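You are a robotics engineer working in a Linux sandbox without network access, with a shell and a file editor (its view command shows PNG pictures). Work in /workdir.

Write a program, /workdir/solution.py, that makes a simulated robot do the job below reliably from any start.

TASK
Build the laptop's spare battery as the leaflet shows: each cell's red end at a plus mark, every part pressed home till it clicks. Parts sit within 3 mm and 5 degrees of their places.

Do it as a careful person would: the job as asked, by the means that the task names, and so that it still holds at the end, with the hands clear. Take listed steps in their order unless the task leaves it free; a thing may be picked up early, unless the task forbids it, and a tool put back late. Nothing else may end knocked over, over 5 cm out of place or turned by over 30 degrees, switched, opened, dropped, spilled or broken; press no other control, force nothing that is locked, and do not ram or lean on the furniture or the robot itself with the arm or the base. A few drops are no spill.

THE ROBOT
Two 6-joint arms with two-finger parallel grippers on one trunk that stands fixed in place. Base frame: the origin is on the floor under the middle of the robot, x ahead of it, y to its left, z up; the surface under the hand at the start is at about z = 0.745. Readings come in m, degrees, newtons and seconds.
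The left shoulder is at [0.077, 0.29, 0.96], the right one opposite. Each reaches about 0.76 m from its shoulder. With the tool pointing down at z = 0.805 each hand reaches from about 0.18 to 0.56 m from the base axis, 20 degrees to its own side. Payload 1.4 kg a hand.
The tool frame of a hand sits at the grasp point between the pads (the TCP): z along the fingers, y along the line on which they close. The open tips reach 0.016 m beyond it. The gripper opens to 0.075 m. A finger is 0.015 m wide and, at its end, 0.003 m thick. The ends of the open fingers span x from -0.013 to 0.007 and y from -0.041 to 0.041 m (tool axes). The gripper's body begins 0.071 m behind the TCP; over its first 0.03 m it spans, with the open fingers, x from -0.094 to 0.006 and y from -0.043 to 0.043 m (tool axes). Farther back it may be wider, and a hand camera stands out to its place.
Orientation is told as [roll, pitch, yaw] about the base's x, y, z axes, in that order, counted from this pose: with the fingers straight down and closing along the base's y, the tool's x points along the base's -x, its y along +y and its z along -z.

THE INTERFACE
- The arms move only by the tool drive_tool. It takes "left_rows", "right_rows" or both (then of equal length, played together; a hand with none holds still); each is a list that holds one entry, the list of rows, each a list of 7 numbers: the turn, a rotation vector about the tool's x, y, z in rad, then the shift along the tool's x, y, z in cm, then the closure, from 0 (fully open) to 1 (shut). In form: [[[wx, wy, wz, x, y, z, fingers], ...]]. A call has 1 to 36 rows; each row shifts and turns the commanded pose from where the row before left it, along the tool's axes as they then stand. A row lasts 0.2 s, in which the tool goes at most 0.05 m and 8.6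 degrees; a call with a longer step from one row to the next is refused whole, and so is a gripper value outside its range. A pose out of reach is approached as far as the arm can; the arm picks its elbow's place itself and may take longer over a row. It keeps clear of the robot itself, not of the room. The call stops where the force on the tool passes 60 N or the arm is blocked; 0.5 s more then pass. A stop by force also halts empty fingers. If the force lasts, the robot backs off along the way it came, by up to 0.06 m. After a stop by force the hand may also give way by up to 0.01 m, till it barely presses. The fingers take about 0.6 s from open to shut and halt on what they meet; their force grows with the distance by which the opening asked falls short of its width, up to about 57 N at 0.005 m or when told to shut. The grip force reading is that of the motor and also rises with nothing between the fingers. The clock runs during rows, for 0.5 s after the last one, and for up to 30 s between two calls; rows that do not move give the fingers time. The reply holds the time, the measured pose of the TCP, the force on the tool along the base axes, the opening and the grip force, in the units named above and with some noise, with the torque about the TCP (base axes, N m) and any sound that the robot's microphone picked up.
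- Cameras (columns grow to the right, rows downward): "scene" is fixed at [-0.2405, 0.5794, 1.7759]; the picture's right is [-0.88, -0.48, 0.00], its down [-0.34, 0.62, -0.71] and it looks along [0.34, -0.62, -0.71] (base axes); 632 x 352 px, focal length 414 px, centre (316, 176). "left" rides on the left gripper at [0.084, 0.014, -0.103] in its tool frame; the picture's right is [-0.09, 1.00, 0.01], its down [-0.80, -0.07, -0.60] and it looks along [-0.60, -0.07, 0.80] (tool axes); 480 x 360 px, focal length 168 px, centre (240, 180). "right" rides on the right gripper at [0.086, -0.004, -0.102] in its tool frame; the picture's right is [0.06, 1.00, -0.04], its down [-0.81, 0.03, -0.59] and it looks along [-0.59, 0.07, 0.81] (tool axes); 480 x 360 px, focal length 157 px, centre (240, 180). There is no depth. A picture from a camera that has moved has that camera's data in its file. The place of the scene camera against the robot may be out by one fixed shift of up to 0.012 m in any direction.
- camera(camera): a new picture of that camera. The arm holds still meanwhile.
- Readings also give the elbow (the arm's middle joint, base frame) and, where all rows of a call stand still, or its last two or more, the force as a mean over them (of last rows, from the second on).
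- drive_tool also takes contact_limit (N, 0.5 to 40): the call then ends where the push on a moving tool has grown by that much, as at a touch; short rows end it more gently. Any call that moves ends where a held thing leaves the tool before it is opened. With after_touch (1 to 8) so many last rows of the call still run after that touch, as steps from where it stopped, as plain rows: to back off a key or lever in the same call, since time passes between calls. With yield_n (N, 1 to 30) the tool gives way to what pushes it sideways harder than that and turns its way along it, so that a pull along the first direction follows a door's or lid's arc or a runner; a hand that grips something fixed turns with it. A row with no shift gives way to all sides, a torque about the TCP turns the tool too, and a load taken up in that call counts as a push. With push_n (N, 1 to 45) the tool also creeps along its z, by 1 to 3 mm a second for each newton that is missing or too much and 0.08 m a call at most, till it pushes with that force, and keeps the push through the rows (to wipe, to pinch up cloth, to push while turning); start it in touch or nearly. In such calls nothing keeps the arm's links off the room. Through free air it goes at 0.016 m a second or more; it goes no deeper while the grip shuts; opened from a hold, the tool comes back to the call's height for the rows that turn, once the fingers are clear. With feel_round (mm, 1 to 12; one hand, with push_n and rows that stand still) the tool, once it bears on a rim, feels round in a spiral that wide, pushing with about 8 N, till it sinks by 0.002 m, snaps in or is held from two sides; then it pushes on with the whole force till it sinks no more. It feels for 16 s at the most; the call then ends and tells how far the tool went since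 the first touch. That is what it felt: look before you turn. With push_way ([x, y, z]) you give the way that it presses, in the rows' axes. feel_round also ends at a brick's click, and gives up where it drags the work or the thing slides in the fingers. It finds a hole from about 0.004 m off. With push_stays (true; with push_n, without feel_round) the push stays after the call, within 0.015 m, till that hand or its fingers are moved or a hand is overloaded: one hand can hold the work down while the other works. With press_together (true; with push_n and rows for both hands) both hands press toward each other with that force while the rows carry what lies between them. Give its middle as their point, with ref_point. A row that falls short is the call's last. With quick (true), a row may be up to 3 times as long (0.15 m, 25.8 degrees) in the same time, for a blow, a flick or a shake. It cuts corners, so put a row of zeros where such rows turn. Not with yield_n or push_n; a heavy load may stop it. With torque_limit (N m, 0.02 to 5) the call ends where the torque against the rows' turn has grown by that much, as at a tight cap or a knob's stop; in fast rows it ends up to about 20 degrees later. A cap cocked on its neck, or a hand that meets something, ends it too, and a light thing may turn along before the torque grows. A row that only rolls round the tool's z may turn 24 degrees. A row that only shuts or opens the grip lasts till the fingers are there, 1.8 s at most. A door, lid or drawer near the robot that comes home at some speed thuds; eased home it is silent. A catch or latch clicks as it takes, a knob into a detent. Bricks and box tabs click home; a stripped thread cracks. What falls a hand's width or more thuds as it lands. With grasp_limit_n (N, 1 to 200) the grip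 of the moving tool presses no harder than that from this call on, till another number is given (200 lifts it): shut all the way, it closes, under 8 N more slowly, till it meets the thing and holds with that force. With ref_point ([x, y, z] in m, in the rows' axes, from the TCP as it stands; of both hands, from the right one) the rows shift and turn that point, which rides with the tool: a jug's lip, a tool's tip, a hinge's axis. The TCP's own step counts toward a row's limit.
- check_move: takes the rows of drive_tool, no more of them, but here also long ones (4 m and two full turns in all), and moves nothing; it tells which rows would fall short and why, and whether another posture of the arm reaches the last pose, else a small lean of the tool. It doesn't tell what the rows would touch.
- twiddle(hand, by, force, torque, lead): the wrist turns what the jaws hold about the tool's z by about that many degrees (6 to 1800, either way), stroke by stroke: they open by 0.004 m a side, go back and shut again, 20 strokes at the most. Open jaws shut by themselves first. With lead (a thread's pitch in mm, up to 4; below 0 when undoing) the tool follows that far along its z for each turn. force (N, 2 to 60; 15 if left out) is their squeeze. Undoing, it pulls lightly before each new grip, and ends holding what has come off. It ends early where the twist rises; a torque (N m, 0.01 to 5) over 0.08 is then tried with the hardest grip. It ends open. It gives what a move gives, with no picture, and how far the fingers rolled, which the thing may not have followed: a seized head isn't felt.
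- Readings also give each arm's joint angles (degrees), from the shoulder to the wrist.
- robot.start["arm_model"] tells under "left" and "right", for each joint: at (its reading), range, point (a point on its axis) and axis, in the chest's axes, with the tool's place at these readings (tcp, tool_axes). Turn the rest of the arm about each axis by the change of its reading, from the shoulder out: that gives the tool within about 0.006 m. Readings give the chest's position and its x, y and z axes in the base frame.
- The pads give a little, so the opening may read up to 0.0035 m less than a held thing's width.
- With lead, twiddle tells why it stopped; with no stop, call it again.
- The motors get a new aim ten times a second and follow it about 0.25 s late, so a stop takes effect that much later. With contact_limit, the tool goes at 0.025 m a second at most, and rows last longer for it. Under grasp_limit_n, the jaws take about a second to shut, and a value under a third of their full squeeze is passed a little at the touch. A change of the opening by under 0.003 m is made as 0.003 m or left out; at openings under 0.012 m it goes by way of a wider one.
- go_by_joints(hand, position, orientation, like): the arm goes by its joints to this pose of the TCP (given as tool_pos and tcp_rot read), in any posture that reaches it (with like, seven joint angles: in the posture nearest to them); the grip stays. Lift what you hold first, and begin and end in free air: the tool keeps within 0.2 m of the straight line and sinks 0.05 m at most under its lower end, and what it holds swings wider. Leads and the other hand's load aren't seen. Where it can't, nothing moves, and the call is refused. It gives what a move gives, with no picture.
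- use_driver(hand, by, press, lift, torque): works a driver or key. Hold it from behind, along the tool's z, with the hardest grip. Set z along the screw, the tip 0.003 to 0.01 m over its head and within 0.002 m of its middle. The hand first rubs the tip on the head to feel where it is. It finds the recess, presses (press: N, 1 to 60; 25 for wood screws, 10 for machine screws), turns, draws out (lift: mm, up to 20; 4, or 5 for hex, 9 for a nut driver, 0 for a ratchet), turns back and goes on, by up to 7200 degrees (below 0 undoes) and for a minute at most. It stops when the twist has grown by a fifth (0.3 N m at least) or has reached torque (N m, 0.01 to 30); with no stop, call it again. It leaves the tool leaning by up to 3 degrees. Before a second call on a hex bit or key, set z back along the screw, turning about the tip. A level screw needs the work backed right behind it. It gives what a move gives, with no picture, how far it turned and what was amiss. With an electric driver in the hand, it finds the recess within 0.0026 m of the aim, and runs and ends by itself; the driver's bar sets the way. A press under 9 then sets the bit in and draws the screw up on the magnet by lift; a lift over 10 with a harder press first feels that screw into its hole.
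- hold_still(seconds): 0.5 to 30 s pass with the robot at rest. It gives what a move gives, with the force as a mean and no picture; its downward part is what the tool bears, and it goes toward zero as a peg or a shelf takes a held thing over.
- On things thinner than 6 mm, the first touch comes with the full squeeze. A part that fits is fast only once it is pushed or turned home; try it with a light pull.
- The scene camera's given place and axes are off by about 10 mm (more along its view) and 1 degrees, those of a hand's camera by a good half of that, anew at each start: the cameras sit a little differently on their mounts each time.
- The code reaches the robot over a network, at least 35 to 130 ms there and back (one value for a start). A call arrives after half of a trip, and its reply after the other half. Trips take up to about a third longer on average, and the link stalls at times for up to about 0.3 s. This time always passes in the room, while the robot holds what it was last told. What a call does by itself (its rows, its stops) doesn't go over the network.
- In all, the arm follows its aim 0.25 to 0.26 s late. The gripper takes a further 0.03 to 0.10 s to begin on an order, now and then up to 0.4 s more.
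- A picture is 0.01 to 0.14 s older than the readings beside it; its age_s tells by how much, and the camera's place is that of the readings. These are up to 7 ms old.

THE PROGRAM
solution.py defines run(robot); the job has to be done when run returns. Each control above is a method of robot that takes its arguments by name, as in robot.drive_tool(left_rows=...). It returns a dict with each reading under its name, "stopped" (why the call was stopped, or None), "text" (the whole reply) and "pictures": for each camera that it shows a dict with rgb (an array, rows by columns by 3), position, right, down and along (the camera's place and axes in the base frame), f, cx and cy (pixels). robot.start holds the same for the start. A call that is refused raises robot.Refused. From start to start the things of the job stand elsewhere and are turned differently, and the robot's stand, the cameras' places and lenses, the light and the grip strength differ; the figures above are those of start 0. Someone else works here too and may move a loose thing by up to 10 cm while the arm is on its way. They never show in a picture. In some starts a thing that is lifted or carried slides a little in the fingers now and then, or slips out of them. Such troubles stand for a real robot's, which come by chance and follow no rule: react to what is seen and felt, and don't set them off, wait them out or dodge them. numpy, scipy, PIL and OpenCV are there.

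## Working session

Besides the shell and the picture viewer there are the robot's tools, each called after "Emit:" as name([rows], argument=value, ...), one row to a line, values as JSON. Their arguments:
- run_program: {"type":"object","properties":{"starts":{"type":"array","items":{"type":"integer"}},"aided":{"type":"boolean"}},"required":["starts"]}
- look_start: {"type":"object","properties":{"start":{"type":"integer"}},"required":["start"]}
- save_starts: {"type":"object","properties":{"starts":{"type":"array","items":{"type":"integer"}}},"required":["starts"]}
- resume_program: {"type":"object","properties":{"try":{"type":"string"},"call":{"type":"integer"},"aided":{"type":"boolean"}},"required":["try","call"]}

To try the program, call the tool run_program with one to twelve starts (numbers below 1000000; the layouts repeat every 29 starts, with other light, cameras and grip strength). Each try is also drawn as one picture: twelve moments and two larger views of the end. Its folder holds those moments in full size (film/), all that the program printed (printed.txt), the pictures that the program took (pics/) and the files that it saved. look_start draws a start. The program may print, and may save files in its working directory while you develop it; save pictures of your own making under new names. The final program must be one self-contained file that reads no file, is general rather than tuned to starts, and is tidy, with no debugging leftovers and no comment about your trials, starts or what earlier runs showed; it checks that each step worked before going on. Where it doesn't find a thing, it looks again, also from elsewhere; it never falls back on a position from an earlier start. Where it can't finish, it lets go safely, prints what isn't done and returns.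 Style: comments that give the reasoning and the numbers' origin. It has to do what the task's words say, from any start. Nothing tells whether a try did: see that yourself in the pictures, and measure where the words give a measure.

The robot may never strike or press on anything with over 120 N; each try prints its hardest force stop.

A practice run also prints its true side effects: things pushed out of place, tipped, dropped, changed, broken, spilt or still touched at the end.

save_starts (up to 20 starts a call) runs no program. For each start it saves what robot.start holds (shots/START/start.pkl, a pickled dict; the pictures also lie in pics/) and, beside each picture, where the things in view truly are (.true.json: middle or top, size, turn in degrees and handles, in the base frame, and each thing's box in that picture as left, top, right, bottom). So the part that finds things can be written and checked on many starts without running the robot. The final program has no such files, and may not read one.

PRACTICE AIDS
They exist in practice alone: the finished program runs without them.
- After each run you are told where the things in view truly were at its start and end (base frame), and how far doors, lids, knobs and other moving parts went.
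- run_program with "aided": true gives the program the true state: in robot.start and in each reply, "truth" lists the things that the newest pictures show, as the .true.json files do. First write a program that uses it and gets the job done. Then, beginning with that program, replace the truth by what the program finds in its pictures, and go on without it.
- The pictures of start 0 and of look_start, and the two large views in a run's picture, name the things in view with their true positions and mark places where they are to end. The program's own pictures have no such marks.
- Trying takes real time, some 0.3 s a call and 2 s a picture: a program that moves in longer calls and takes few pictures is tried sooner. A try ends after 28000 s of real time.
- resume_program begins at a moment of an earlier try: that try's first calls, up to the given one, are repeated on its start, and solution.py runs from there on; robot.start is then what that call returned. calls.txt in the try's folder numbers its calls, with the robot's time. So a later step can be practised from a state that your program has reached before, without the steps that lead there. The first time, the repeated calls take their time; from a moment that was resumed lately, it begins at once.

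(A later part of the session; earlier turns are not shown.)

```bash
cd /workdir && cat src/50_arm.py src/70_bench.py
```

```text
# ---------------------------------------------------------------- moving an arm

OPEN = .075
TIP = 16 * MM  # from the TCP to the fingertips


@functools.lru_cache(64)
def hand_points(opening):
    """Points in tool axes that outline the fingers, the gripper's body and the camera."""
    fingers = [(x, side * (opening / MM / 2 + y), z) for z, near, thick, far in FINGER_SECTIONS
               for x, y in ((near, 0), (near, thick), ((near + far) / 2, thick / 2), (far, 0)) for side in (1, -1)]
    body = block((-94, -44, 6), (-45, -15, 15, 45), (-71,), FINGER)[0]
    camera = block((60, 115), (-35, 0, 35), (-125, -85), FINGER)[0]
    return np.vstack([fingers, body, camera]) * MM


class Arm:
    """Drives one arm to true poses.  Rows add up on the commanded pose, so that is tracked here."""

    def __init__(self, robot, side):
        self.robot, self.side, self.sign = robot, side, 1 if side == 'left' else -1
        self.command = self.read_pose(robot.start)
        self.model = ArmModel(self.sign, inverse(self.command) @ self.told_camera(robot.start['pictures'][side]))
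        self.joints, self.play, self.closure = self.model.backward(self.command), 0., 0.
        self.clicks, self.parked = 0, False
        self.held = self.grip = self.hold = None  # the thing in the fingers, the grip on it, its pose in tool axes
        self.read(robot.start)

    def read_pose(self, reply):
        axes = Rotation.from_euler('xyz', reply[self.side + '_tcp_rot'], degrees=True).as_matrix()
        return frame(axes, reply[self.side + '_tool_pos']) @ FINGERS_DOWN

    @staticmethod
    def told_camera(picture):
        axes = Rotation.from_matrix(np.c_[picture['right'], picture['down'], picture['along']])
        return frame(axes.as_matrix(), picture['position'])

    def follow(self, reading):
        joints = self.model.backward(reading)
        self.play = np.clip(self.play + (joints[0] - self.joints[0]) / (.12 * DEG), -1, 1)
        self.reading, self.joints = reading, joints

    def read(self, reply):
        self.follow(self.read_pose(reply))
        self.opening = reply[self.side + '_grip_width']
        self.force = np.array(reply[self.side + '_contact_force'])
        self.moment = np.array(reply[self.side + '_moment'])
        self.clicks += any(sound in str(reply.get('heard')) for sound in ('snap', 'click'))

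    @property
    def pose(self):
        return self.model.true_pose(self.joints, self.play)

    def outline(self, pose):
        """Points round the hand and its load, with the tool at that pose."""
        load = carry(self.hold, self.held.shape.corners) if self.held else np.zeros((0, 3))
        return carry(pose, np.vstack([hand_points(OPEN), load]))

    def body_gap(self, pose):
        """Millimetres to spare toward the beam that carries the arms, and their bases, as mapped with check_move."""
        points = self.outline(pose)
        if points[:, 0].min() < .22:  # the robot guards itself by its readings, so these have to be clear too
            points = np.vstack([points, self.outline(self.model.reading_for(pose))])
        points[:, 1] = abs(points[:, 1])
        beam = norm(np.maximum(points - (.14, .435, .855), 0), axis=1) - .034
        base = norm(points[:, :2] - (.06, .3), axis=1) - .09
        return np.min([beam, base, points[:, 0] - .11]) / MM

    def look(self):
        picture = self.robot.camera(camera=self.side)['pictures'][self.side]
        self.follow(self.told_camera(picture) @ inverse(self.model.told_mount))
        if self.held:
            self.held.pose = self.pose @ self.hold
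        return View(self, picture)

    def drive(self, commands, **options):
        """Play commanded poses, one to a row."""
        for first in range(0, len(commands), 36):
            poses = [self.command, *commands[first:first + 36]]
            rows = [[*(step_between(a, b) * (1, 1, 1, 100, 100, 100)).tolist(), self.closure]
                    for a, b in zip(poses, poses[1:])]
            reply = self.robot.drive_tool(**{self.side + '_rows': [rows]}, **options)
            self.read(reply)
            self.command = poses[-1]
            if reply['stopped'] or 'short by' in reply['text']:
                self.command = self.reading
                raise Trouble(reply['stopped'] or f'the {self.side} arm could not reach')

    def run(self, command, pace, rest=0, **options):
        """Take the command along a straight line, `pace` metres to a row."""
        step = step_between(self.command, command)
        count = int(max(norm(step[:3]) / (8 * DEG), norm(step[3:]) / pace)) + 1
        shares = np.minimum(1, np.arange(1, count + rest + 1) / count)
        self.drive([stepped(self.command, step * share) for share in shares], **options)

    def line(self, goal, pace=.015, **options):
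        self.run(self.model.reading_for(goal), pace, **options)

    def nudge(self, by, twist=np.zeros(3), pace=.004, **options):
        """Shift and turn from the present command, in base axes."""
        self.run(shift(by) @ turned(self.command, twist), pace, **options)

    def steer(self, goal):
        """One closed-loop step, never upward.  The joints move in jerks of about 1 mm, hence the low gain."""
        pose = self.pose
        twist, by = step_between(pose, goal).reshape(2, 3) @ pose[:3, :3].T
        self.nudge(by * (.6, .6, by[2] < 0), twist * .6)

    def descend(self, goal, heights):
        """Come down on the goal in steps; going one way, the joints stay on one side of their friction."""
        for height in heights:
            self.steer(raised(goal, height))

    def settle(self, goal, within):
        """Steer until the tool is no more than `within` mm beside the goal, and about as low."""
        for _ in range(8):
            if apart(self.pose, goal) > within * MM or self.pose[2, 3] > goal[2, 3] + MM:
                self.steer(goal)

    def lower(self, goal):
        """Go down along the vertical through the goal till something stops the tool; it then bears a few newtons."""
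        heights = [self.pose[2, 3]]
        while len(heights) < 4 or heights[-4] - heights[-1] > 1.5 * MM:
            self.steer(raised(goal, (heights[-1] - goal[2, 3]) / MM - 3))
            heights.append(self.pose[2, 3])
            if self.force[2] > 6 and heights[-2] - heights[-1] < MM or heights[-1] < goal[2, 3] - 6 * MM:
                break

    def push(self, newtons):
        """From a touch, press straight down: each soft joint is aimed as far beyond its place as that takes."""
        start = self.model.backward(self.command)
        end = self.joints + newtons * self.model.levers(self.joints, TIP * Z) / self.model.STIFFNESS
        count = int(abs(end - start).max() / (1.5 * DEG)) + 2
        self.drive([self.model.forward(start + (end - start) * min(1, row / count))[0] for row in range(1, count + 4)])

    def level(self, goal):
        """Turn about the fingertips to the goal's axes, bearing down as before."""
        for _ in range(2):
            twist = self.pose[:3, :3] @ step_between(self.pose, goal)[:3]
            self.nudge(-np.cross(twist, TIP * self.pose[:3, 2]), twist, pace=.0005)

    def recover_command(self, millimetres):
        """A push takes the command to an unknown depth.  In free air it has to lie this near the reading."""
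        if norm((self.reading - self.command)[:3, 3]) > millimetres * MM:
            self.command = frame(self.command[:3, :3], self.reading[:3, 3])

    def withdraw(self, millimetres, way=Z):
        """Rise until the tool has truly risen: the joints give about 8 mm before they turn back."""
        if self.force[2] > 3:
            self.push(0)
        top = self.pose[2, 3] + millimetres * MM
        for _ in range(16):
            if top - self.pose[2, 3] > 2 * MM:
                self.nudge(way * max(top - self.pose[2, 3], 4 * MM), pace=.008)
        self.recover_command(12)

    def creep_up(self, millimetres):
        top = self.pose[2, 3] + millimetres * MM
        for _ in range(12):
            if self.pose[2, 3] < top:
                self.nudge(1.5 * MM * Z)

    def swing(self, goal, room):
        """Go through free air on an arc round the shoulder, so that the wrist turns the way it can.

        Where `room(pose)` falls below zero on the way, the arc is drawn toward the middle of the reach.
        """
        def polar(pose):
            offset = pose[:3, 3] - self.model.base
            yaw = heading(np.cross(pose[:3, 1], Z))
            lean = step_between(turn(yaw * Z), pose @ FINGERS_DOWN)[:3]
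            return np.r_[heading(offset), norm(offset[:2]), offset[2], wrapped(yaw - heading(offset)), lean]

        def on_arc(share, pull):
            around, out, up, yaw, *lean = start + (end - start) * share
            out += pull * min(1, 4 * share, 4 - 4 * share) * (.36 - out)
            return (shift(self.model.base) @ turn(around * Z) @ shift((out, 0, up))
                    @ turn(yaw * Z) @ turn(np.array(lean)) @ FINGERS_DOWN)

        start, end = polar(self.command), polar(self.model.reading_for(goal))
        arcs = {pull: [on_arc(share, pull) for share in np.linspace(0, 1, 21)] for pull in (0, .3, .6, 1)}
        pull = max(arcs, key=lambda pull: min(0, *map(room, arcs[pull][2:-2])))
        steps = np.array([step_between(a, b) for a, b in zip(arcs[pull], arcs[pull][1:])])
        rows = len(steps) * max(norm(steps[:, :3], axis=1).max() / (7.5 * DEG), norm(steps[:, 3:], axis=1).max() / .035)
        speeds = np.r_[.3, .7, np.ones(int(rows)), .7, .3, 0]
        self.drive([on_arc(share, pull) for share in np.cumsum(speeds) / speeds.sum()])
        self.recover_command(5)

    def set_opening(self, opening, **options):
        closure = float(np.clip(1 - opening / OPEN, 0, 1))
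        if closure != self.closure:
            self.closure = closure
            self.drive([self.command] * 4, **options)


# ---------------------------------------------------------------- looking round the bench

class Bench:
    """What is known of the things on the bench, and how the arms move over it and look at it."""

    def __init__(self, robot):
        self.arms = Arm(robot, 'left'), Arm(robot, 'right')
        self.calibration = Calibration([arm.model for arm in self.arms])
        self.things, self.seated, self.plus_ends = [], [], (1,) * 6
        self.shell = self.lost = None
        self.jig = shift([.44, 0, self.board]) @ turn(-90 * DEG * Z)  # straight ahead, till the shell is seen

    @property
    def board(self):
        return self.calibration.board

    @property
    def unit(self):
        """The length of a millimetre of the shapes."""
        return self.calibration.scale * MM

    def shape_of(self, kind):
        solids = SOLIDS[kind]()
        if kind == 'shell':
            solids = shell_solids(self.plus_ends)
            solids += [(carry(seat, corners) / self.unit, material)
                       for thing, seat in self.seated for _, corners, material in thing.shape.solids]
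        return Shape(solids, self.calibration.scale, gap=2. if kind in ('shell', 'lid') else 1.)

    def loose(self, kind):
        return [thing for thing in self.things if thing.kind == kind]

    def besides(self, thing):
        """The known things other than this one or an earlier sighting of it."""
        return [other for other in self.things
                if other.kind != thing.kind or thing.kind == 'cell' and apart(other.pose, thing.pose) > 14 * MM]

    def others(self, thing):
        return [(other.shape, other.pose) for other in self.besides(thing)]

    def learn(self, thing):
        self.things = [*self.besides(thing), thing]
        if thing.kind == 'shell':
            self.shell = thing

    # ---- moving over the bench

    def room(self, arm, pose):
        """Above zero where the arm reaches the pose with its hand and load clear of trunk and leaflet."""
        leaflet_gap = (self.jig[0, 3] + .19 - arm.outline(pose)[:, 0].max()) / MM
        return min(arm.model.margin(pose) - 3, arm.body_gap(pose) / 5, leaflet_gap / 5)  # a degree is about 5 mm

    def height(self, arm, pose):
        """Millimetres from the board up to the hand and its load."""
        return (arm.outline(pose)[:, 2].min() - self.board) / MM

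    def cross(self, arm, goal):
        """Go by way of 50 mm over the board; nothing on it is higher than 35 mm."""
        rise, sink = (max(0, 50 - self.height(arm, pose)) for pose in (arm.pose, goal))
        if rise > 5:
            arm.withdraw(rise)
        arm.swing(raised(goal, sink), lambda pose: self.room(arm, pose))
        if sink > 0:
            arm.steer(goal)

    def park(self, arm):
        if not arm.parked:
            self.cross(arm, shift([.3, .46 * arm.sign, 1.]) @ FINGERS_DOWN)
            arm.parked = True

    def travel(self, arm, goal):
        self.park(self.arms[arm is self.arms[0]])
        arm.parked = False
        self.cross(arm, goal)

    def look_at(self, arm, target, distance, yaw, lean=(0, 0)):
        """A view with the target in the free upper half of the picture, from as near to the wish as may be."""
        outward = heading(target - arm.model.base)
        changes = itertools.product(range(-20, 50, 5), range(-180, 180, 10))
        for pitch, spin in sorted(changes, key=lambda change: abs(change[0]) + .6 * abs(change[1])):
            pose = (turn(outward * Z) @ turn(-pitch * DEG * Y) @ turn((arm.sign * yaw + spin) * DEG * Z)
                    @ turn(np.r_[lean, 0] * (arm.sign, 1, 1) * DEG) @ FINGERS_DOWN)
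            pose[:3, 3] = target - carry(pose, arm.model.mount[:3, 3] + distance * np.array([-.28, 0, .96]))
            if self.room(arm, pose) > 0 and self.height(arm, pose) > 36 and arm.body_gap(pose) > 15:
                self.travel(arm, pose)
                return arm.look()
        raise Trouble('there is no place to look from')

    # ---- recognising things

    def match(self, view, thing, cov):
        others = self.others(thing)
        firsts = thing.pose, seek(view, thing.shape, thing.pose, cov, others)[1]
        fit = max((Fit(view, thing.shape, thing.pose, cov, others, first) for first in firsts), key=lambda fit: fit.share)
        fit.marks = marks_match(view, thing.shape, fit.pose, *MARKS[thing.kind], others)
        return fit

    def watch(self, view, thing, degrees=.3, millimetres=.6):
        """Refine a thing's pose, which may have drifted by about that much.  Tells whether it is still there."""
        fit = self.match(view, thing, thing.cov + doubt(thing.pose, degrees, millimetres))
        note(' watch', view.n, thing.kind, fit.share, fit.marks, step_between(thing.pose, fit.pose) / U)
        if fit.share > .55:
            thing.pose, thing.cov = fit.pose, fit.cov
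        return fit.share > .55

    def places(self, view, kind):
        """Likely places on or near the board (0.8 by 0.3 m) that no known part takes up."""
        taken = [(thing.shape, self.shell.pose @ seat) for thing, seat in self.seated if kind != 'shell']
        taken += [(thing.shape, thing.pose) for thing in self.things if thing.kind not in (kind, 'shell')]
        return [place for place in sweep(view, kind, self.board, self.calibration.scale)
                if (abs(carry(inverse(self.jig), place[:3, 3]) + .04 * Y)[:2] < (.5, .23)).all()
                and all(shape.distance(carry(inverse(pose), [place[:3, 3]])) > 3 * MM for shape, pose in taken)]

    def census(self, view, kind):
        """Note the shell, the lid or the cells in the view.  Tells whether there were any."""
        shape, found = self.shape_of(kind), []
        for place, half_turns in itertools.product(self.places(view, kind)[:8 if kind == 'cell' else 4], (0, 1)):
            guess = frame(place[:3, :3], [*place[:2, 3], self.board - shape.low[2]]) @ turn(np.pi * half_turns * Z)
            cov = doubt(guess, 3, (6, 6, 12)) if kind == 'shell' else doubt(guess, (.3, 2, 5), (5, 4, 4), guess)
            fit = self.match(view, Thing(kind, shape, guess), cov)
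            note(' census', view.n, kind, fit.share, fit.marks, fit.pose[:3, 3] / MM)
            if fit.share > .62 and fit.marks > (.6 if kind != 'shell' else -1 if self.seated else .2):
                found.append(fit)
        for fit in sorted(found, key=lambda fit: fit.share + fit.marks):
            self.learn(Thing(kind, shape, fit.pose, fit.cov))
        return bool(found)

    def identify(self, arm, kind, place):
        """Look closely at a small part from side after side, till one pose explains the pictures best."""
        sample = Thing(kind, self.shape_of(kind), place)
        for count, yaw in enumerate((20, -70, 110, -25, 65), 1):
            view = self.look_at(arm, place[:3, 3], .165, yaw)
            if count == 1:
                near = [other for other in self.places(view, kind) if apart(other, place) < 25 * MM]
                spot = np.r_[np.mean([other[:2, 3] for other in near[:2] or [place]], 0), self.board]
                poses = [sample.resting(up, spot, angle * DEG) for up in UPS[kind] for angle in range(0, 360, 30)]
                merits = {Thing(kind, sample.shape, pose, doubt(pose, (2, 2, 10), (6, 6, 5))): 0 for pose in poses}
            for rival in merits:
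                fit = self.match(view, rival, rival.cov + doubt(rival.pose, .5, 1.5))
                rival.pose, rival.cov = fit.pose, fit.cov
                merits[rival] += fit.share + fit.marks
            ranked = []
            for rival in sorted(merits, key=merits.get, reverse=True):
                if all(norm(step_between(rival.pose, other.pose)[:3]) > 20 * DEG for other in ranked):
                    ranked.append(rival)
            merits = {rival: merits[rival] for rival in ranked[:12]}
            best, second = merits[ranked[0]], merits[ranked[1]]
            note(' identify', view.n, kind, np.array(list(merits.values()))[:4] * 10, ranked[0].pose[2, :3], ranked[0].pose[:3, 3] / MM)
            if best < .6 * count:
                break
            if count > 1 and best > .75 * count + .4 and best > second + .35:
                self.learn(ranked[0])
                return True
        return False

    def lookouts(self, side):
        """Targets and yaws whose views together cover the board's left (1) or right (-1) half."""
        return [(carry(self.jig, (-x * side, y, 0)), yaw)
                for x, y, yaw in ((.28, -.1, 0), (.28, .04, 0), (.34, -.03, 70), (.2, -.06, -50))]

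    def search(self, kind, near):
        """Look for a loose thing of the kind: round the given point first, then all over the board."""
        near = np.r_[near[:2], self.board]
        lookouts = sorted(self.lookouts(1) + self.lookouts(-1), key=lambda lookout: norm(lookout[0] - near))
        for target, yaw in [(near, 20), (near - .09 * X, 20), (near + .09 * X, 20), *lookouts]:
            arm = next((arm for arm in self.arms if arm.held), self.arms[int(target[1] < 0)])
            view = self.look_at(arm, target, .3, yaw)
            if kind in ('guard board', 'connector'):
                if any(self.identify(arm, kind, place) for place in self.places(view, kind)[:2]):
                    return
            elif self.census(view, kind):
                return
        raise Trouble(f'no {kind} was found')

    # ---- calibrating

    def sight(self, view, thing, degrees, millimetres):
        """Add a view of a thing at rest to the calibration.  Tells whether it was there."""
        fit = self.match(view, thing, doubt(thing.pose, degrees, millimetres))
        note(' sight', view.n, thing.kind, fit.share, fit.marks)
        if fit.share > .55:
            self.calibration.add(view, thing, fit)
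        return fit.share > .55

    def measure_fingers(self, views):
        """The fingers stay put in the picture, so the brighter values of many views show them on a clean ground."""
        view = copy.copy(views[-1])
        view.rgb = np.percentile([other.rgb for other in views], 75, axis=0).astype('f4')
        shape, view.fingers = view.fingers, Shape([block((0, 2), (0, 2), (-300, -302), FINGER)])
        cov = doubt(view.tool, .4, (3, 3, 6), view.camera)
        fit = Fit(view, shape, view.tool, cov, first=seek(view, shape, view.tool, cov, tries=4000)[1])
        note('fingers', fit.share, step_between(view.tool, fit.pose)[3:] / MM)
        self.calibration.add_fingers(view, fit)

    def calibrate(self, arm):
        """View the shell from postures that differ in every joint, then the parts on the arm's own side."""
        views = []
        for yaw, distance, *lean in ((35, .29, 0, 0), (60, .2, 0, -15), (100, .2, 15, 0), (70, .18, -15, -20),
                                     (20, .18, 20, 15), (-20, .21, -20, -25), (-50, .17, 0, 0), (-95, .19, 15, 10),
                                     (-55, .19, 0, -30)):
            view = self.look_at(arm, self.shell.pose[:3, 3], distance, yaw, lean)
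            if not self.sight(view, self.shell, *((2, 6) if views else (3, 16))) and self.census(view, 'shell'):
                self.sight(view, self.shell, 1, 2)
            self.calibration.solve(2)
            views.append(view)
        self.measure_fingers(views)
        self.calibration.solve()
        kind = 'cell' if arm.sign > 0 else 'lid'
        views = [self.look_at(arm, target, .28, yaw) for target, yaw in self.lookouts(arm.sign)[::-1]]
        for view in views:
            self.census(view, kind)
        for view, thing in itertools.product(views, self.loose(kind)):
            self.sight(view, thing, 2, 4)
        self.calibration.solve(4)
        note(arm.side, arm.model.errors / np.r_[[DEG] * 3, [MM] * 3, [DEG] * 12], self.calibration.scale * 100, self.board / MM, self.shell.pose[2, 3] / MM)

    def read_plus_marks(self):
        """In each bay the plus mark is the redder one of the two."""
        spots = np.array([[(x + 24 * way, y, 2.4) for way in (1, -1)] for x, y in cell_bays()]) * self.unit
        redness = sum(np.log(view.colours(view.pixels(carry(thing.pose, spots))) + 15) @ KEYS[RED]
                      for view, thing, _, _ in self.calibration.sightings if thing.kind == 'shell')
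        note('plus', redness[:, 0] - redness[:, 1])
        self.plus_ends = np.where(redness[:, 0] > redness[:, 1], 1, -1)

    def survey(self):
        self.search('shell', self.jig[:3, 3])
        self.jig = self.shell.pose
        for arm in self.arms:
            self.calibrate(arm)
        self.read_plus_marks()
        for thing in self.things:
            thing.shape = self.shape_of(thing.kind)
```

```bash
cd /workdir && cat src/10_geometry.py src/20_shapes.py src/30_vision.py
```

```text
"""Builds the six-cell laptop battery: two rows of cells, guard board, connector, lid.

The pockets leave about 0.5 mm of play, while the hands lie millimetres and degrees from where
they are read.  So the program first calibrates both arms against what the hand cameras see, then
places every part by fitting its outline and the shell's in one picture, and leaves the last
fraction of a millimetre to touch.  A part counts as done when it has clicked and is seen seated.

Poses are 4 x 4 matrices in the base frame, in metres and radians; shapes are given in mm.
"""
import copy
import functools
import itertools

import cv2
import numpy as np
from scipy.spatial import ConvexHull
from scipy.spatial.transform import Rotation

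MM = 1e-3
DEG = np.pi / 180
X, Y, Z = np.eye(3)
norm = np.linalg.norm


class Trouble(Exception):
    """A step did not work out."""


# ---------------------------------------------------------------- geometry

def skew(v):
    return np.array([[0, -v[2], v[1]], [v[2], 0, -v[0]], [-v[1], v[0], 0]])


def frame(axes, origin):
    pose = np.eye(4)
    pose[:3, :3], pose[:3, 3] = axes, origin
    return pose


def shift(by):
    return frame(np.eye(3), by)


def turn(vector):
    """The turn by a rotation vector, as a pose."""
    angle, k = norm(vector) + 1e-12, skew(vector)
    return frame(np.eye(3) + np.sin(angle) / angle * k + (1 - np.cos(angle)) / angle**2 * k @ k, 0)


def inverse(pose):
    return frame(pose[:3, :3].T, -pose[:3, :3].T @ pose[:3, 3])


def carry(pose, points):
    return np.asarray(points) @ pose[:3, :3].T + pose[:3, 3]


def turned(pose, vector):
    """The pose turned about its own origin by a rotation vector in base axes."""
    return frame(turn(vector)[:3, :3] @ pose[:3, :3], pose[:3, 3])


def stepped(pose, step):
    """The pose after a small step (turn, then shift) in its own axes."""
    return pose @ frame(turn(step[:3])[:3, :3], step[3:])


def step_between(a, b):
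    change = inverse(a) @ b
    return np.r_[Rotation.from_matrix(change[:3, :3]).as_rotvec(), change[:3, 3]]


def adjoint(pose):
    """Takes a small step in the pose's axes to the same motion in its parent's."""
    axes = pose[:3, :3]
    return np.block([[axes, np.zeros((3, 3))], [skew(pose[:3, 3]) @ axes, axes]])


def doubt(pose, degrees, millimetres, axes=np.eye(4)):
    """Covariance of a step of the pose, from standard deviations about and along the given axes."""
    root = np.kron(np.eye(2), pose[:3, :3].T @ axes[:3, :3])
    root = root * np.r_[np.ones(3) * degrees * DEG, np.ones(3) * millimetres * MM]
    return root @ root.T


def heading(vector):
    return np.arctan2(vector[1], vector[0])


def wrapped(angle):
    return (angle + np.pi) % (2 * np.pi) - np.pi


def apart(a, b):
    """Level distance between two poses."""
    return norm(a[:2, 3] - b[:2, 3])


def raised(pose, millimetres):
    return shift(Z * millimetres * MM) @ pose


FINGERS_DOWN = frame(np.diag([-1, 1, -1]), 0)  # the tool at roll = pitch = yaw = 0


# ---------------------------------------------------------------- shapes
# All sizes were measured in close-up pictures and hold for a shell 248 mm long.  The whole kit
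# is larger or smaller by one common factor, which the calibration finds.

# Each material has a key: the direction in RGB along which it stands out from those listed
# before it.  Keys of coloured materials nearly sum to zero, so shadows hardly affect them.  The
# can mirrors the room and may have any colour.
GROUND, CAN, BLACK, FINGER, TAB, WHITE, CREAM, SLOT, GREEN, GOLD, PURPLE, RED = range(12)
KEYS = np.array([(0, 0, 0), (0, 0, 0), (-.6, -1, -.75), (-1, -1, -1), (1, 1, 1), (1, 1, 1),
                 (1, .2, .3), (-1, -1, -1), (-1, 1, -.8), (1, -.5, 0), (.5, -1, .6), (1, -.6, -.6)])
KEYS /= norm(KEYS, axis=1, keepdims=True) + 1e-12

TAB_X = -122.6 + 69.2 * np.arange(4)  # the contact tabs; a cell lies between two of them
ROW_Y = 12.57


def block(xs, ys, zs, material):
    return np.array(list(itertools.product(xs, ys, zs)), float), material


def about(middle, half):
    return middle - half, middle + half


def rod(sections, material):
    angles = np.arange(24) * 15 * DEG
    return np.array([(x, radius * np.cos(a), radius * np.sin(a)) for x, radius in sections for a in angles]), material


def cell_bays():
    """Middles of the cells' bays in the shell, in the leaflet's order: the far row comes first."""
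    return [((a + b) / 2, y) for y in (ROW_Y, -ROW_Y) for a, b in zip(TAB_X, TAB_X[1:])]


def shell_solids(plus_ends=(1,) * 6):
    """Origin under its middle, x toward the connector.  plus_ends: where each bay's plus mark is."""
    wall, across, end = (0, 11), (-24, 24), TAB_X[3]
    black = [((-124, 124), (-24.9, 24.9), (0, 2.4)), ((-124, end), (-3.15, 3.15), wall),
             ((105.2, 107.7), across, wall), ((86.4, 105.2), (-20.4, 20.4), (0, 5.5)),
             ((122.6, 124), (-11.4, 11.4), (0, 4.7))]
    black += [(about(x, 1.5), across, wall) for x in TAB_X]
    for xs, inner in (((-124, end), 22), ((end, 107.7), 20.4), ((107.7, 124), 11.4)):
        black += [(xs, (side * inner, side * 24.9), wall) for side in (1, -1)]
    solids = [block(*sizes, BLACK) for sizes in black]
    for x, y in itertools.product(TAB_X, (ROW_Y, -ROW_Y)):  # a tab's sides mirror the dark floor
        solids += [block(about(x, 1.5), about(y, 6), (11, 15.4), BLACK), block(about(x, 1.6), about(y, 6), (15.4, 16.2), TAB)]
    for (x, y), way in zip(cell_bays(), plus_ends):
        solids += [block(about(x + 24 * way, 6.2), about(y, 1.5), (2, 2.45), RED),
                   block(about(x + 24 * way, 1.5), about(y, 6.2), (2, 2.45), RED),
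                   block(about(x - 25 * way, 5.2), about(y, 1.5), (2, 2.45), WHITE)]
    return solids


def cell_solids():
    """The parts have their origins in their middles, and the shell's axes once they are seated."""
    return [rod([(-32.1, 8.1), (-32, 8.1)], GROUND),  # the bare minus end mirrors the board
            rod([(-32, 8.1), (-31.3, 9.1), (22.3, 9.1)], PURPLE), rod([(22.3, 9.1), (31.8, 9.1)], RED)]


def guard_solids():
    pads = [block(about(x, 1.3), about(y, 1.3), (-6, -5.6), GOLD) for x, y in ((-2, 14.6), (1.7, 15.8), (3, 10.8))]
    return [block((-8.95, 8.95), (-20, 20), (-7.3, -5.65), GREEN), block((-6, 6), (-9.8, 9.8), (-5.65, 7.1), CAN), *pads]


def connector_solids():
    slots = [block((1, 7.2), about(y, .5), (-3, 8.9), SLOT) for y in 3 * np.arange(-2.5, 3)]
    return [block((-7.15, 7.15), (-11, 11), (-8.85, 8.85), CREAM), *slots]


def lid_solids():
    arrow = [(x, y, z) for x, y in ((99.3, 9.4), (99.3, -9.4), (118.4, 0)) for z in (8, 8.8)]
    return [block((-126.75, 126.75), (-27.65, 27.65), (-8.7, 8.7), BLACK),
            block((-86, 25.8), (-18.5, 18.5), (8, 8.8), WHITE), (np.array(arrow), WHITE)]


# Sections of a finger in tool axes: z, x of the edge toward the camera, thickness, x of the other edge.
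FINGER_SECTIONS = [(16, 4.1, 1.8, -4.1), (12.6, 8.1, 2, -7.5), (3.6, 6.8, 4.6, -15.7), (-8.4, 6.2, 6.9, -23.4),
                   (-22.4, 7.8, 10.8, -32.3), (-36.4, 7.1, 17.5, -41.2), (-50.4, 7.4, 23, -49.6)]


def finger_solids(opening):
    solids = []
    for side in (1, -1):
        rings = [[(near + 1, 0, z), (near, thick, z), (far + 1, 1.5, z), (far, 0, z)]
                 for z, near, thick, far in FINGER_SECTIONS]
        rings = (np.array(rings) + Y * opening / MM / 2) * (1, side, 1)
        solids += [(np.vstack(pair), FINGER) for pair in zip(rings, rings[1:])]
    return solids


class Shape:
    """A union of convex solids, with sample points every `gap` mm along their edges."""

    def __init__(self, solids, scale=1., gap=1.):
        self.solids, points, along, normals = [], [], [], []
        for corners, material in solids:
            hull = ConvexHull(corners)
            planes = hull.equations.round(5) + 0.
            self.solids.append((np.unique(planes, axis=0) * (1, 1, 1, scale * MM), corners * scale * MM, material))
            for (i, k), j in np.ndenumerate(hull.neighbors):
                a, b = corners[np.delete(hull.simplices[i], k)]
                if j > i and planes[i, :3] @ planes[j, :3] < .9999 and norm(b - a) > 1.5:
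                    count = max(1, int(norm(b - a) / gap))
                    points += [a + (b - a) * (n + .5) / count for n in range(count)]
                    along += [(b - a) / norm(b - a)] * count
                    normals += [planes[[i, j], :3]] * count
        self.points, self.along, self.normals = np.array(points) * scale * MM, np.array(along), np.array(normals)
        self.low, self.high = self.points.min(0), self.points.max(0)
        self.corners = np.array(list(itertools.product(*zip(self.low, self.high))))
        self.scale, self.gap = scale, gap * MM

    def distance(self, points):
        """About how far the nearest of the points (in the shape's frame) lies outside."""
        return min((points @ planes[:, :3].T + planes[:, 3]).max(1).min() for planes, _, _ in self.solids)


# ---------------------------------------------------------------- fitting shapes to pictures

class View:
    """One picture of a hand camera, with the arm's state when it was taken."""

    def __init__(self, arm, picture):
        self.arm, self.joints, self.play = arm, arm.joints, arm.play
        self.rgb, self.focal = picture['rgb'].astype('f4'), picture['f']
        self.centre = np.array([picture['cx'], picture['cy']]) - .5
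        self.fingers = Shape(finger_solids(arm.opening))
        self.place()

    def place(self):
        """Take the poses of tool and camera from the arm's present calibration."""
        self.tool = self.arm.model.true_pose(self.joints, self.play)
        self.camera = self.tool @ self.arm.model.mount
        self.inward = inverse(self.camera)

    def pixels(self, points):
        seen = carry(self.inward, points)
        return seen[..., :2] / np.maximum(seen[..., 2:], MM) * self.focal + self.centre

    def rays(self, pixels):
        """Base directions through the pixels, of unit depth."""
        return (pixels - self.centre) / self.focal @ self.camera[:3, :2].T + self.camera[:3, 2]

    def inside(self, pixels):
        return (abs(pixels - self.centre) < self.centre - 4).all(-1)

    def colours(self, pixels, image=None):
        """Interpolated colours at a 2-D array of pixels."""
        return cv2.remap(self.rgb if image is None else image, pixels.astype('f4'), None,
                         cv2.INTER_LINEAR, borderMode=cv2.BORDER_REPLICATE)

    def trace(self, scene, pixels):
        """Depth, material, normal and owner of what the pixels show of the (shape, pose) list."""
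        flat = pixels.reshape(-1, 2)
        rays, (columns, rows) = self.rays(flat), flat.T.copy()
        depth, normal = np.full(len(flat), 9.), np.zeros((len(flat), 3))
        material, owner = np.full(len(flat), GROUND), np.full(len(flat), -1)
        for number, (shape, pose) in enumerate([*scene, (self.fingers, self.tool)]):
            eye = carry(inverse(pose), self.camera[:3, 3])
            for planes, corners, stuff in shape.solids:
                box = self.pixels(carry(pose, corners))
                low, high = box.min(0), box.max(0)
                i = np.flatnonzero((columns > low[0]) & (columns < high[0]) & (rows > low[1]) & (rows < high[1]))
                if len(i):
                    normals = planes[:, :3] @ pose[:3, :3].T
                    slope = rays[i] @ normals.T + 1e-12
                    meets = -(planes[:, :3] @ eye + planes[:, 3]) / slope
                    entries = np.where(slope < 0, meets, 0)
                    entry = entries.max(1)
                    hit = (entry > 0) & (entry < np.minimum(np.where(slope > 0, meets, 9).min(1), depth[i]))
                    i = i[hit]
                    depth[i], material[i], owner[i] = entry[hit], stuff, number
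                    normal[i] = normals[entries[hit].argmax(1)]
        return [a.reshape(pixels.shape[:-1] + a.shape[1:]) for a in (depth, material, normal, owner)]


class Outline:
    """The edge points of a shape that a view should show, and how the colour changes across each."""

    def __init__(self, view, shape, pose, others=()):
        self.view, self.pose = view, pose
        eye = carry(inverse(pose), view.camera[:3, 3])
        facing = np.einsum('nkj,nj->nk', shape.normals, eye - shape.points) > 0
        smooth = (shape.normals[:, 0] * shape.normals[:, 1]).sum(1) > .9
        pixels = view.pixels(carry(pose, shape.points))
        keep = facing.any(1) & ~(smooth & facing.all(1)) & view.inside(pixels)
        points, pixels = shape.points[keep], pixels[keep]
        along = view.pixels(carry(pose, points + shape.along[keep] * shape.gap)) - pixels
        spacing = norm(along, axis=1) + 1e-9
        across = along[:, ::-1] * (-1, 1) / spacing[:, None]

        # An edge is of use if nothing hides it and no edge as strong runs within 1.5 px of it.
        probes = pixels + np.array([-1.5, -.15, .15, 1.5])[:, None, None] * across
        depth, material, normal, owner = view.trace([(shape, pose), *others], probes)
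        before, after = material[1], material[2]
        step = (np.diff(view.rays(probes) * depth[..., None], axis=0) * normal[1:]).sum(2)
        folded = (normal[1:] * normal[:-1]).sum(2) < .7
        rank = np.where(material[1:] != material[:-1], 1 + (np.maximum(material[1:], material[:-1]) >= GREEN),
                        (folded | (abs(step) > MM)) & np.isin(material[1:], (BLACK, CAN, CREAM)))
        keep = (rank[1] > np.maximum(rank[0], rank[2])) & (owner[1:3] == 0).any(0)
        keep &= depth[1:3].min(0) > carry(view.inward @ pose, points)[:, 2] - 3 * MM
        keep &= (np.minimum(before, after) != BLACK) | (np.maximum(before, after) != FINGER)

        # A pocket's floor is darker than its rim; a fold may go either way, as the light falls.
        change = KEYS[np.maximum(before, after)] * np.sign(after - before)[:, None]
        rim = (before == after) & ~folded[1]
        change[rim] = KEYS[WHITE] * np.sign(step[1, rim, None])
        self.points, self.pixels, self.across, self.change = points[keep], pixels[keep], across[keep], change[keep]
        self.weight = np.minimum(1, spacing[keep])  # no more than one vote to a pixel
        self.signed = self.change.any(1)
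        self.usable = self.weight.sum() > 12

    def contrast(self, before, after):
        """How much pairs of colours (..., point, RGB) differ as expected: in levels, and for their brightness."""
        levels = np.where(self.signed, ((after - before) * self.change).sum(-1), .6 * norm(after - before, axis=-1))
        return levels, levels * 160 / ((after + before).mean(-1) + 30)

    def scores(self, steps):
        """How well the picture bears the outline out after each of the steps, up to 1."""
        moved = self.points @ Rotation.from_rotvec(steps[:, :3]).as_matrix().transpose(0, 2, 1) + steps[:, None, 3:]
        pixels = self.view.pixels(carry(self.pose, moved))
        strength = self.contrast(*[self.view.colours(pixels + side * self.across) for side in (-1.5, 1.5)])[1]
        return strength / (abs(strength) + 15) @ self.weight / self.weight.sum()

    def thin_out(self, count):
        keep = np.random.default_rng(0).permutation(len(self.points))[:count]
        for name in ('points', 'pixels', 'across', 'change', 'weight', 'signed'):
            setattr(self, name, getattr(self, name)[keep])

    def edges(self, reach):
        """The picture's edge within `reach` px of each point, to a fraction of a pixel, and its weight."""
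        offsets = np.arange(-reach - 1.5, reach + 1.6, .5)
        line = self.pixels + offsets[:, None, None] * self.across
        profile = np.mean([self.view.colours(line + k * self.across[:, ::-1] * (1, -1)) for k in (-.8, 0, .8)], 0)
        slope, strength = self.contrast((profile[1:-3] + profile[:-4]) / 2, (profile[4:] + profile[3:-1]) / 2)
        left, peak, right, strength, offsets = slope[:-2], slope[1:-1], slope[2:], strength[1:-1], offsets[3:-3]
        merit = (peak > left) * (peak >= right) * (strength > 3) * np.sqrt(abs(strength))
        merit = merit * np.exp(-.7 * (offsets[:, None] / reach)**2)
        best = merit.argmax(0), np.arange(len(self.points))
        left, peak, right = left[best], peak[best], right[best]
        offset = offsets[best[0]] + np.clip(.25 * (left - right) / np.minimum(left - 2 * peak + right, -1e-6), -1, 1)
        weight = np.clip(strength[best] / 20, 0, 1) * (merit[best] > 0) * self.weight
        return self.pixels + offset[:, None] * self.across, weight


def seek(view, shape, pose, cov, others=(), tries=1500):
    """Coarse match: sample poses from the doubt, then ever closer round the best.  Gives (score, pose)."""
    outline = Outline(view, shape, pose, others)
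    if not outline.usable:
        return 0, pose
    outline.thin_out(160)
    random, root, best = np.random.default_rng(0), np.linalg.cholesky(cov), np.zeros((1, 6))
    for width, count in ((1, tries), (.35, tries // 3), (.15, tries // 4), (.06, tries // 6)):
        draws = np.vstack([best, best[np.arange(count) % len(best)] + width * random.normal(size=(count, 6))])
        scores = outline.scores(draws @ root.T) - .002 * (draws**2).sum(1)
        best = draws[np.argsort(-scores)[:6]]
    return scores.max(), stepped(pose, root @ best[0])


class Fit:
    """Fine match: the pose that lays the outline on the picture's edges, given a guess and its doubt.

    `share` is the part of the outline that was found, `information` what the picture alone tells.
    """

    EDGE_ERROR = 1.2  # px; edges are found to 0.3 px, but some 15 neighbours share each error

    def __init__(self, view, shape, guess, cov, others=(), first=None, reaches=(4, 3, 2, 1.5)):
        self.pose = guess if first is None else first
        self.share, self.cov, self.information = 0, cov, np.zeros((6, 6))
        trust = np.linalg.inv(cov)
        for reach in reaches:
            outline = Outline(view, shape, self.pose, others)
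            if not outline.usable:
                return
            edges, weight = outline.edges(reach)
            for _ in range(4):
                local = view.inward @ self.pose
                seen = carry(local, outline.points)
                miss = ((edges - view.pixels(carry(self.pose, outline.points))) * outline.across).sum(1)
                pull = np.c_[outline.across, -(outline.across * seen[:, :2]).sum(1) / seen[:, 2]]
                pull = pull * view.focal / seen[:, 2:] @ local[:3, :3]
                slope = np.c_[np.cross(outline.points, pull), pull]
                weighted = slope.T * weight / (1 + (miss / (.3 * reach))**2) / self.EDGE_ERROR**2
                self.information = weighted @ slope
                self.cov = np.linalg.inv(self.information + trust)
                self.pose = stepped(self.pose, self.cov @ (weighted @ miss + trust @ step_between(self.pose, guess)))
        self.share = outline.weight[(weight > 0) & (abs(miss) < .8)].sum() / outline.weight.sum()


def marks_match(view, shape, pose, mark, base, others=()):
    """Correlation of the picture with the marks (slots, pads, label) that the pose puts on the base material."""
    box = view.pixels(carry(pose, shape.corners))
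    low, high = np.clip([box.min(0), box.max(0) + 1], 0, 2 * view.centre).astype(int)
    if (high - low).min() < 4:
        return 0
    step = max(.5, norm(high - low) / 200)
    fine = np.dstack(np.meshgrid(*[np.arange(a, b, step) for a, b in zip(low, high)]))
    _, material, normal, owner = view.trace([(shape, pose), *others], fine)
    expected = cv2.GaussianBlur(((material == mark) & (owner == 0)).astype('f4'), (0, 0), 1.5)
    both = np.dstack([expected, np.log(view.colours(fine) + 15) @ KEYS[mark]])
    pairs = [np.zeros((1, 2))]
    for axis in range(3):  # each face has its own brightness, and shadows: take out the local mean
        face = (abs(normal @ pose[:3, :3]).argmax(2) == axis) & np.isin(material, (mark, base)) & (owner == 0)
        face = cv2.morphologyEx(face.astype('f4'), cv2.MORPH_CLOSE, np.ones((3, 3)))
        face = cv2.erode(face, np.ones((5, 5)), borderValue=0) > 0
        total = cv2.GaussianBlur(np.dstack([both, face]) * face[..., None], (0, 0), norm(face.shape) / 10)[face]
        pairs.append(both[face] - total[:, :2] / total[:, 2:])
    expected, seen = np.vstack(pairs).T
    return expected @ seen / (norm(expected) + .5) / (norm(seen) + 1e-6)
```

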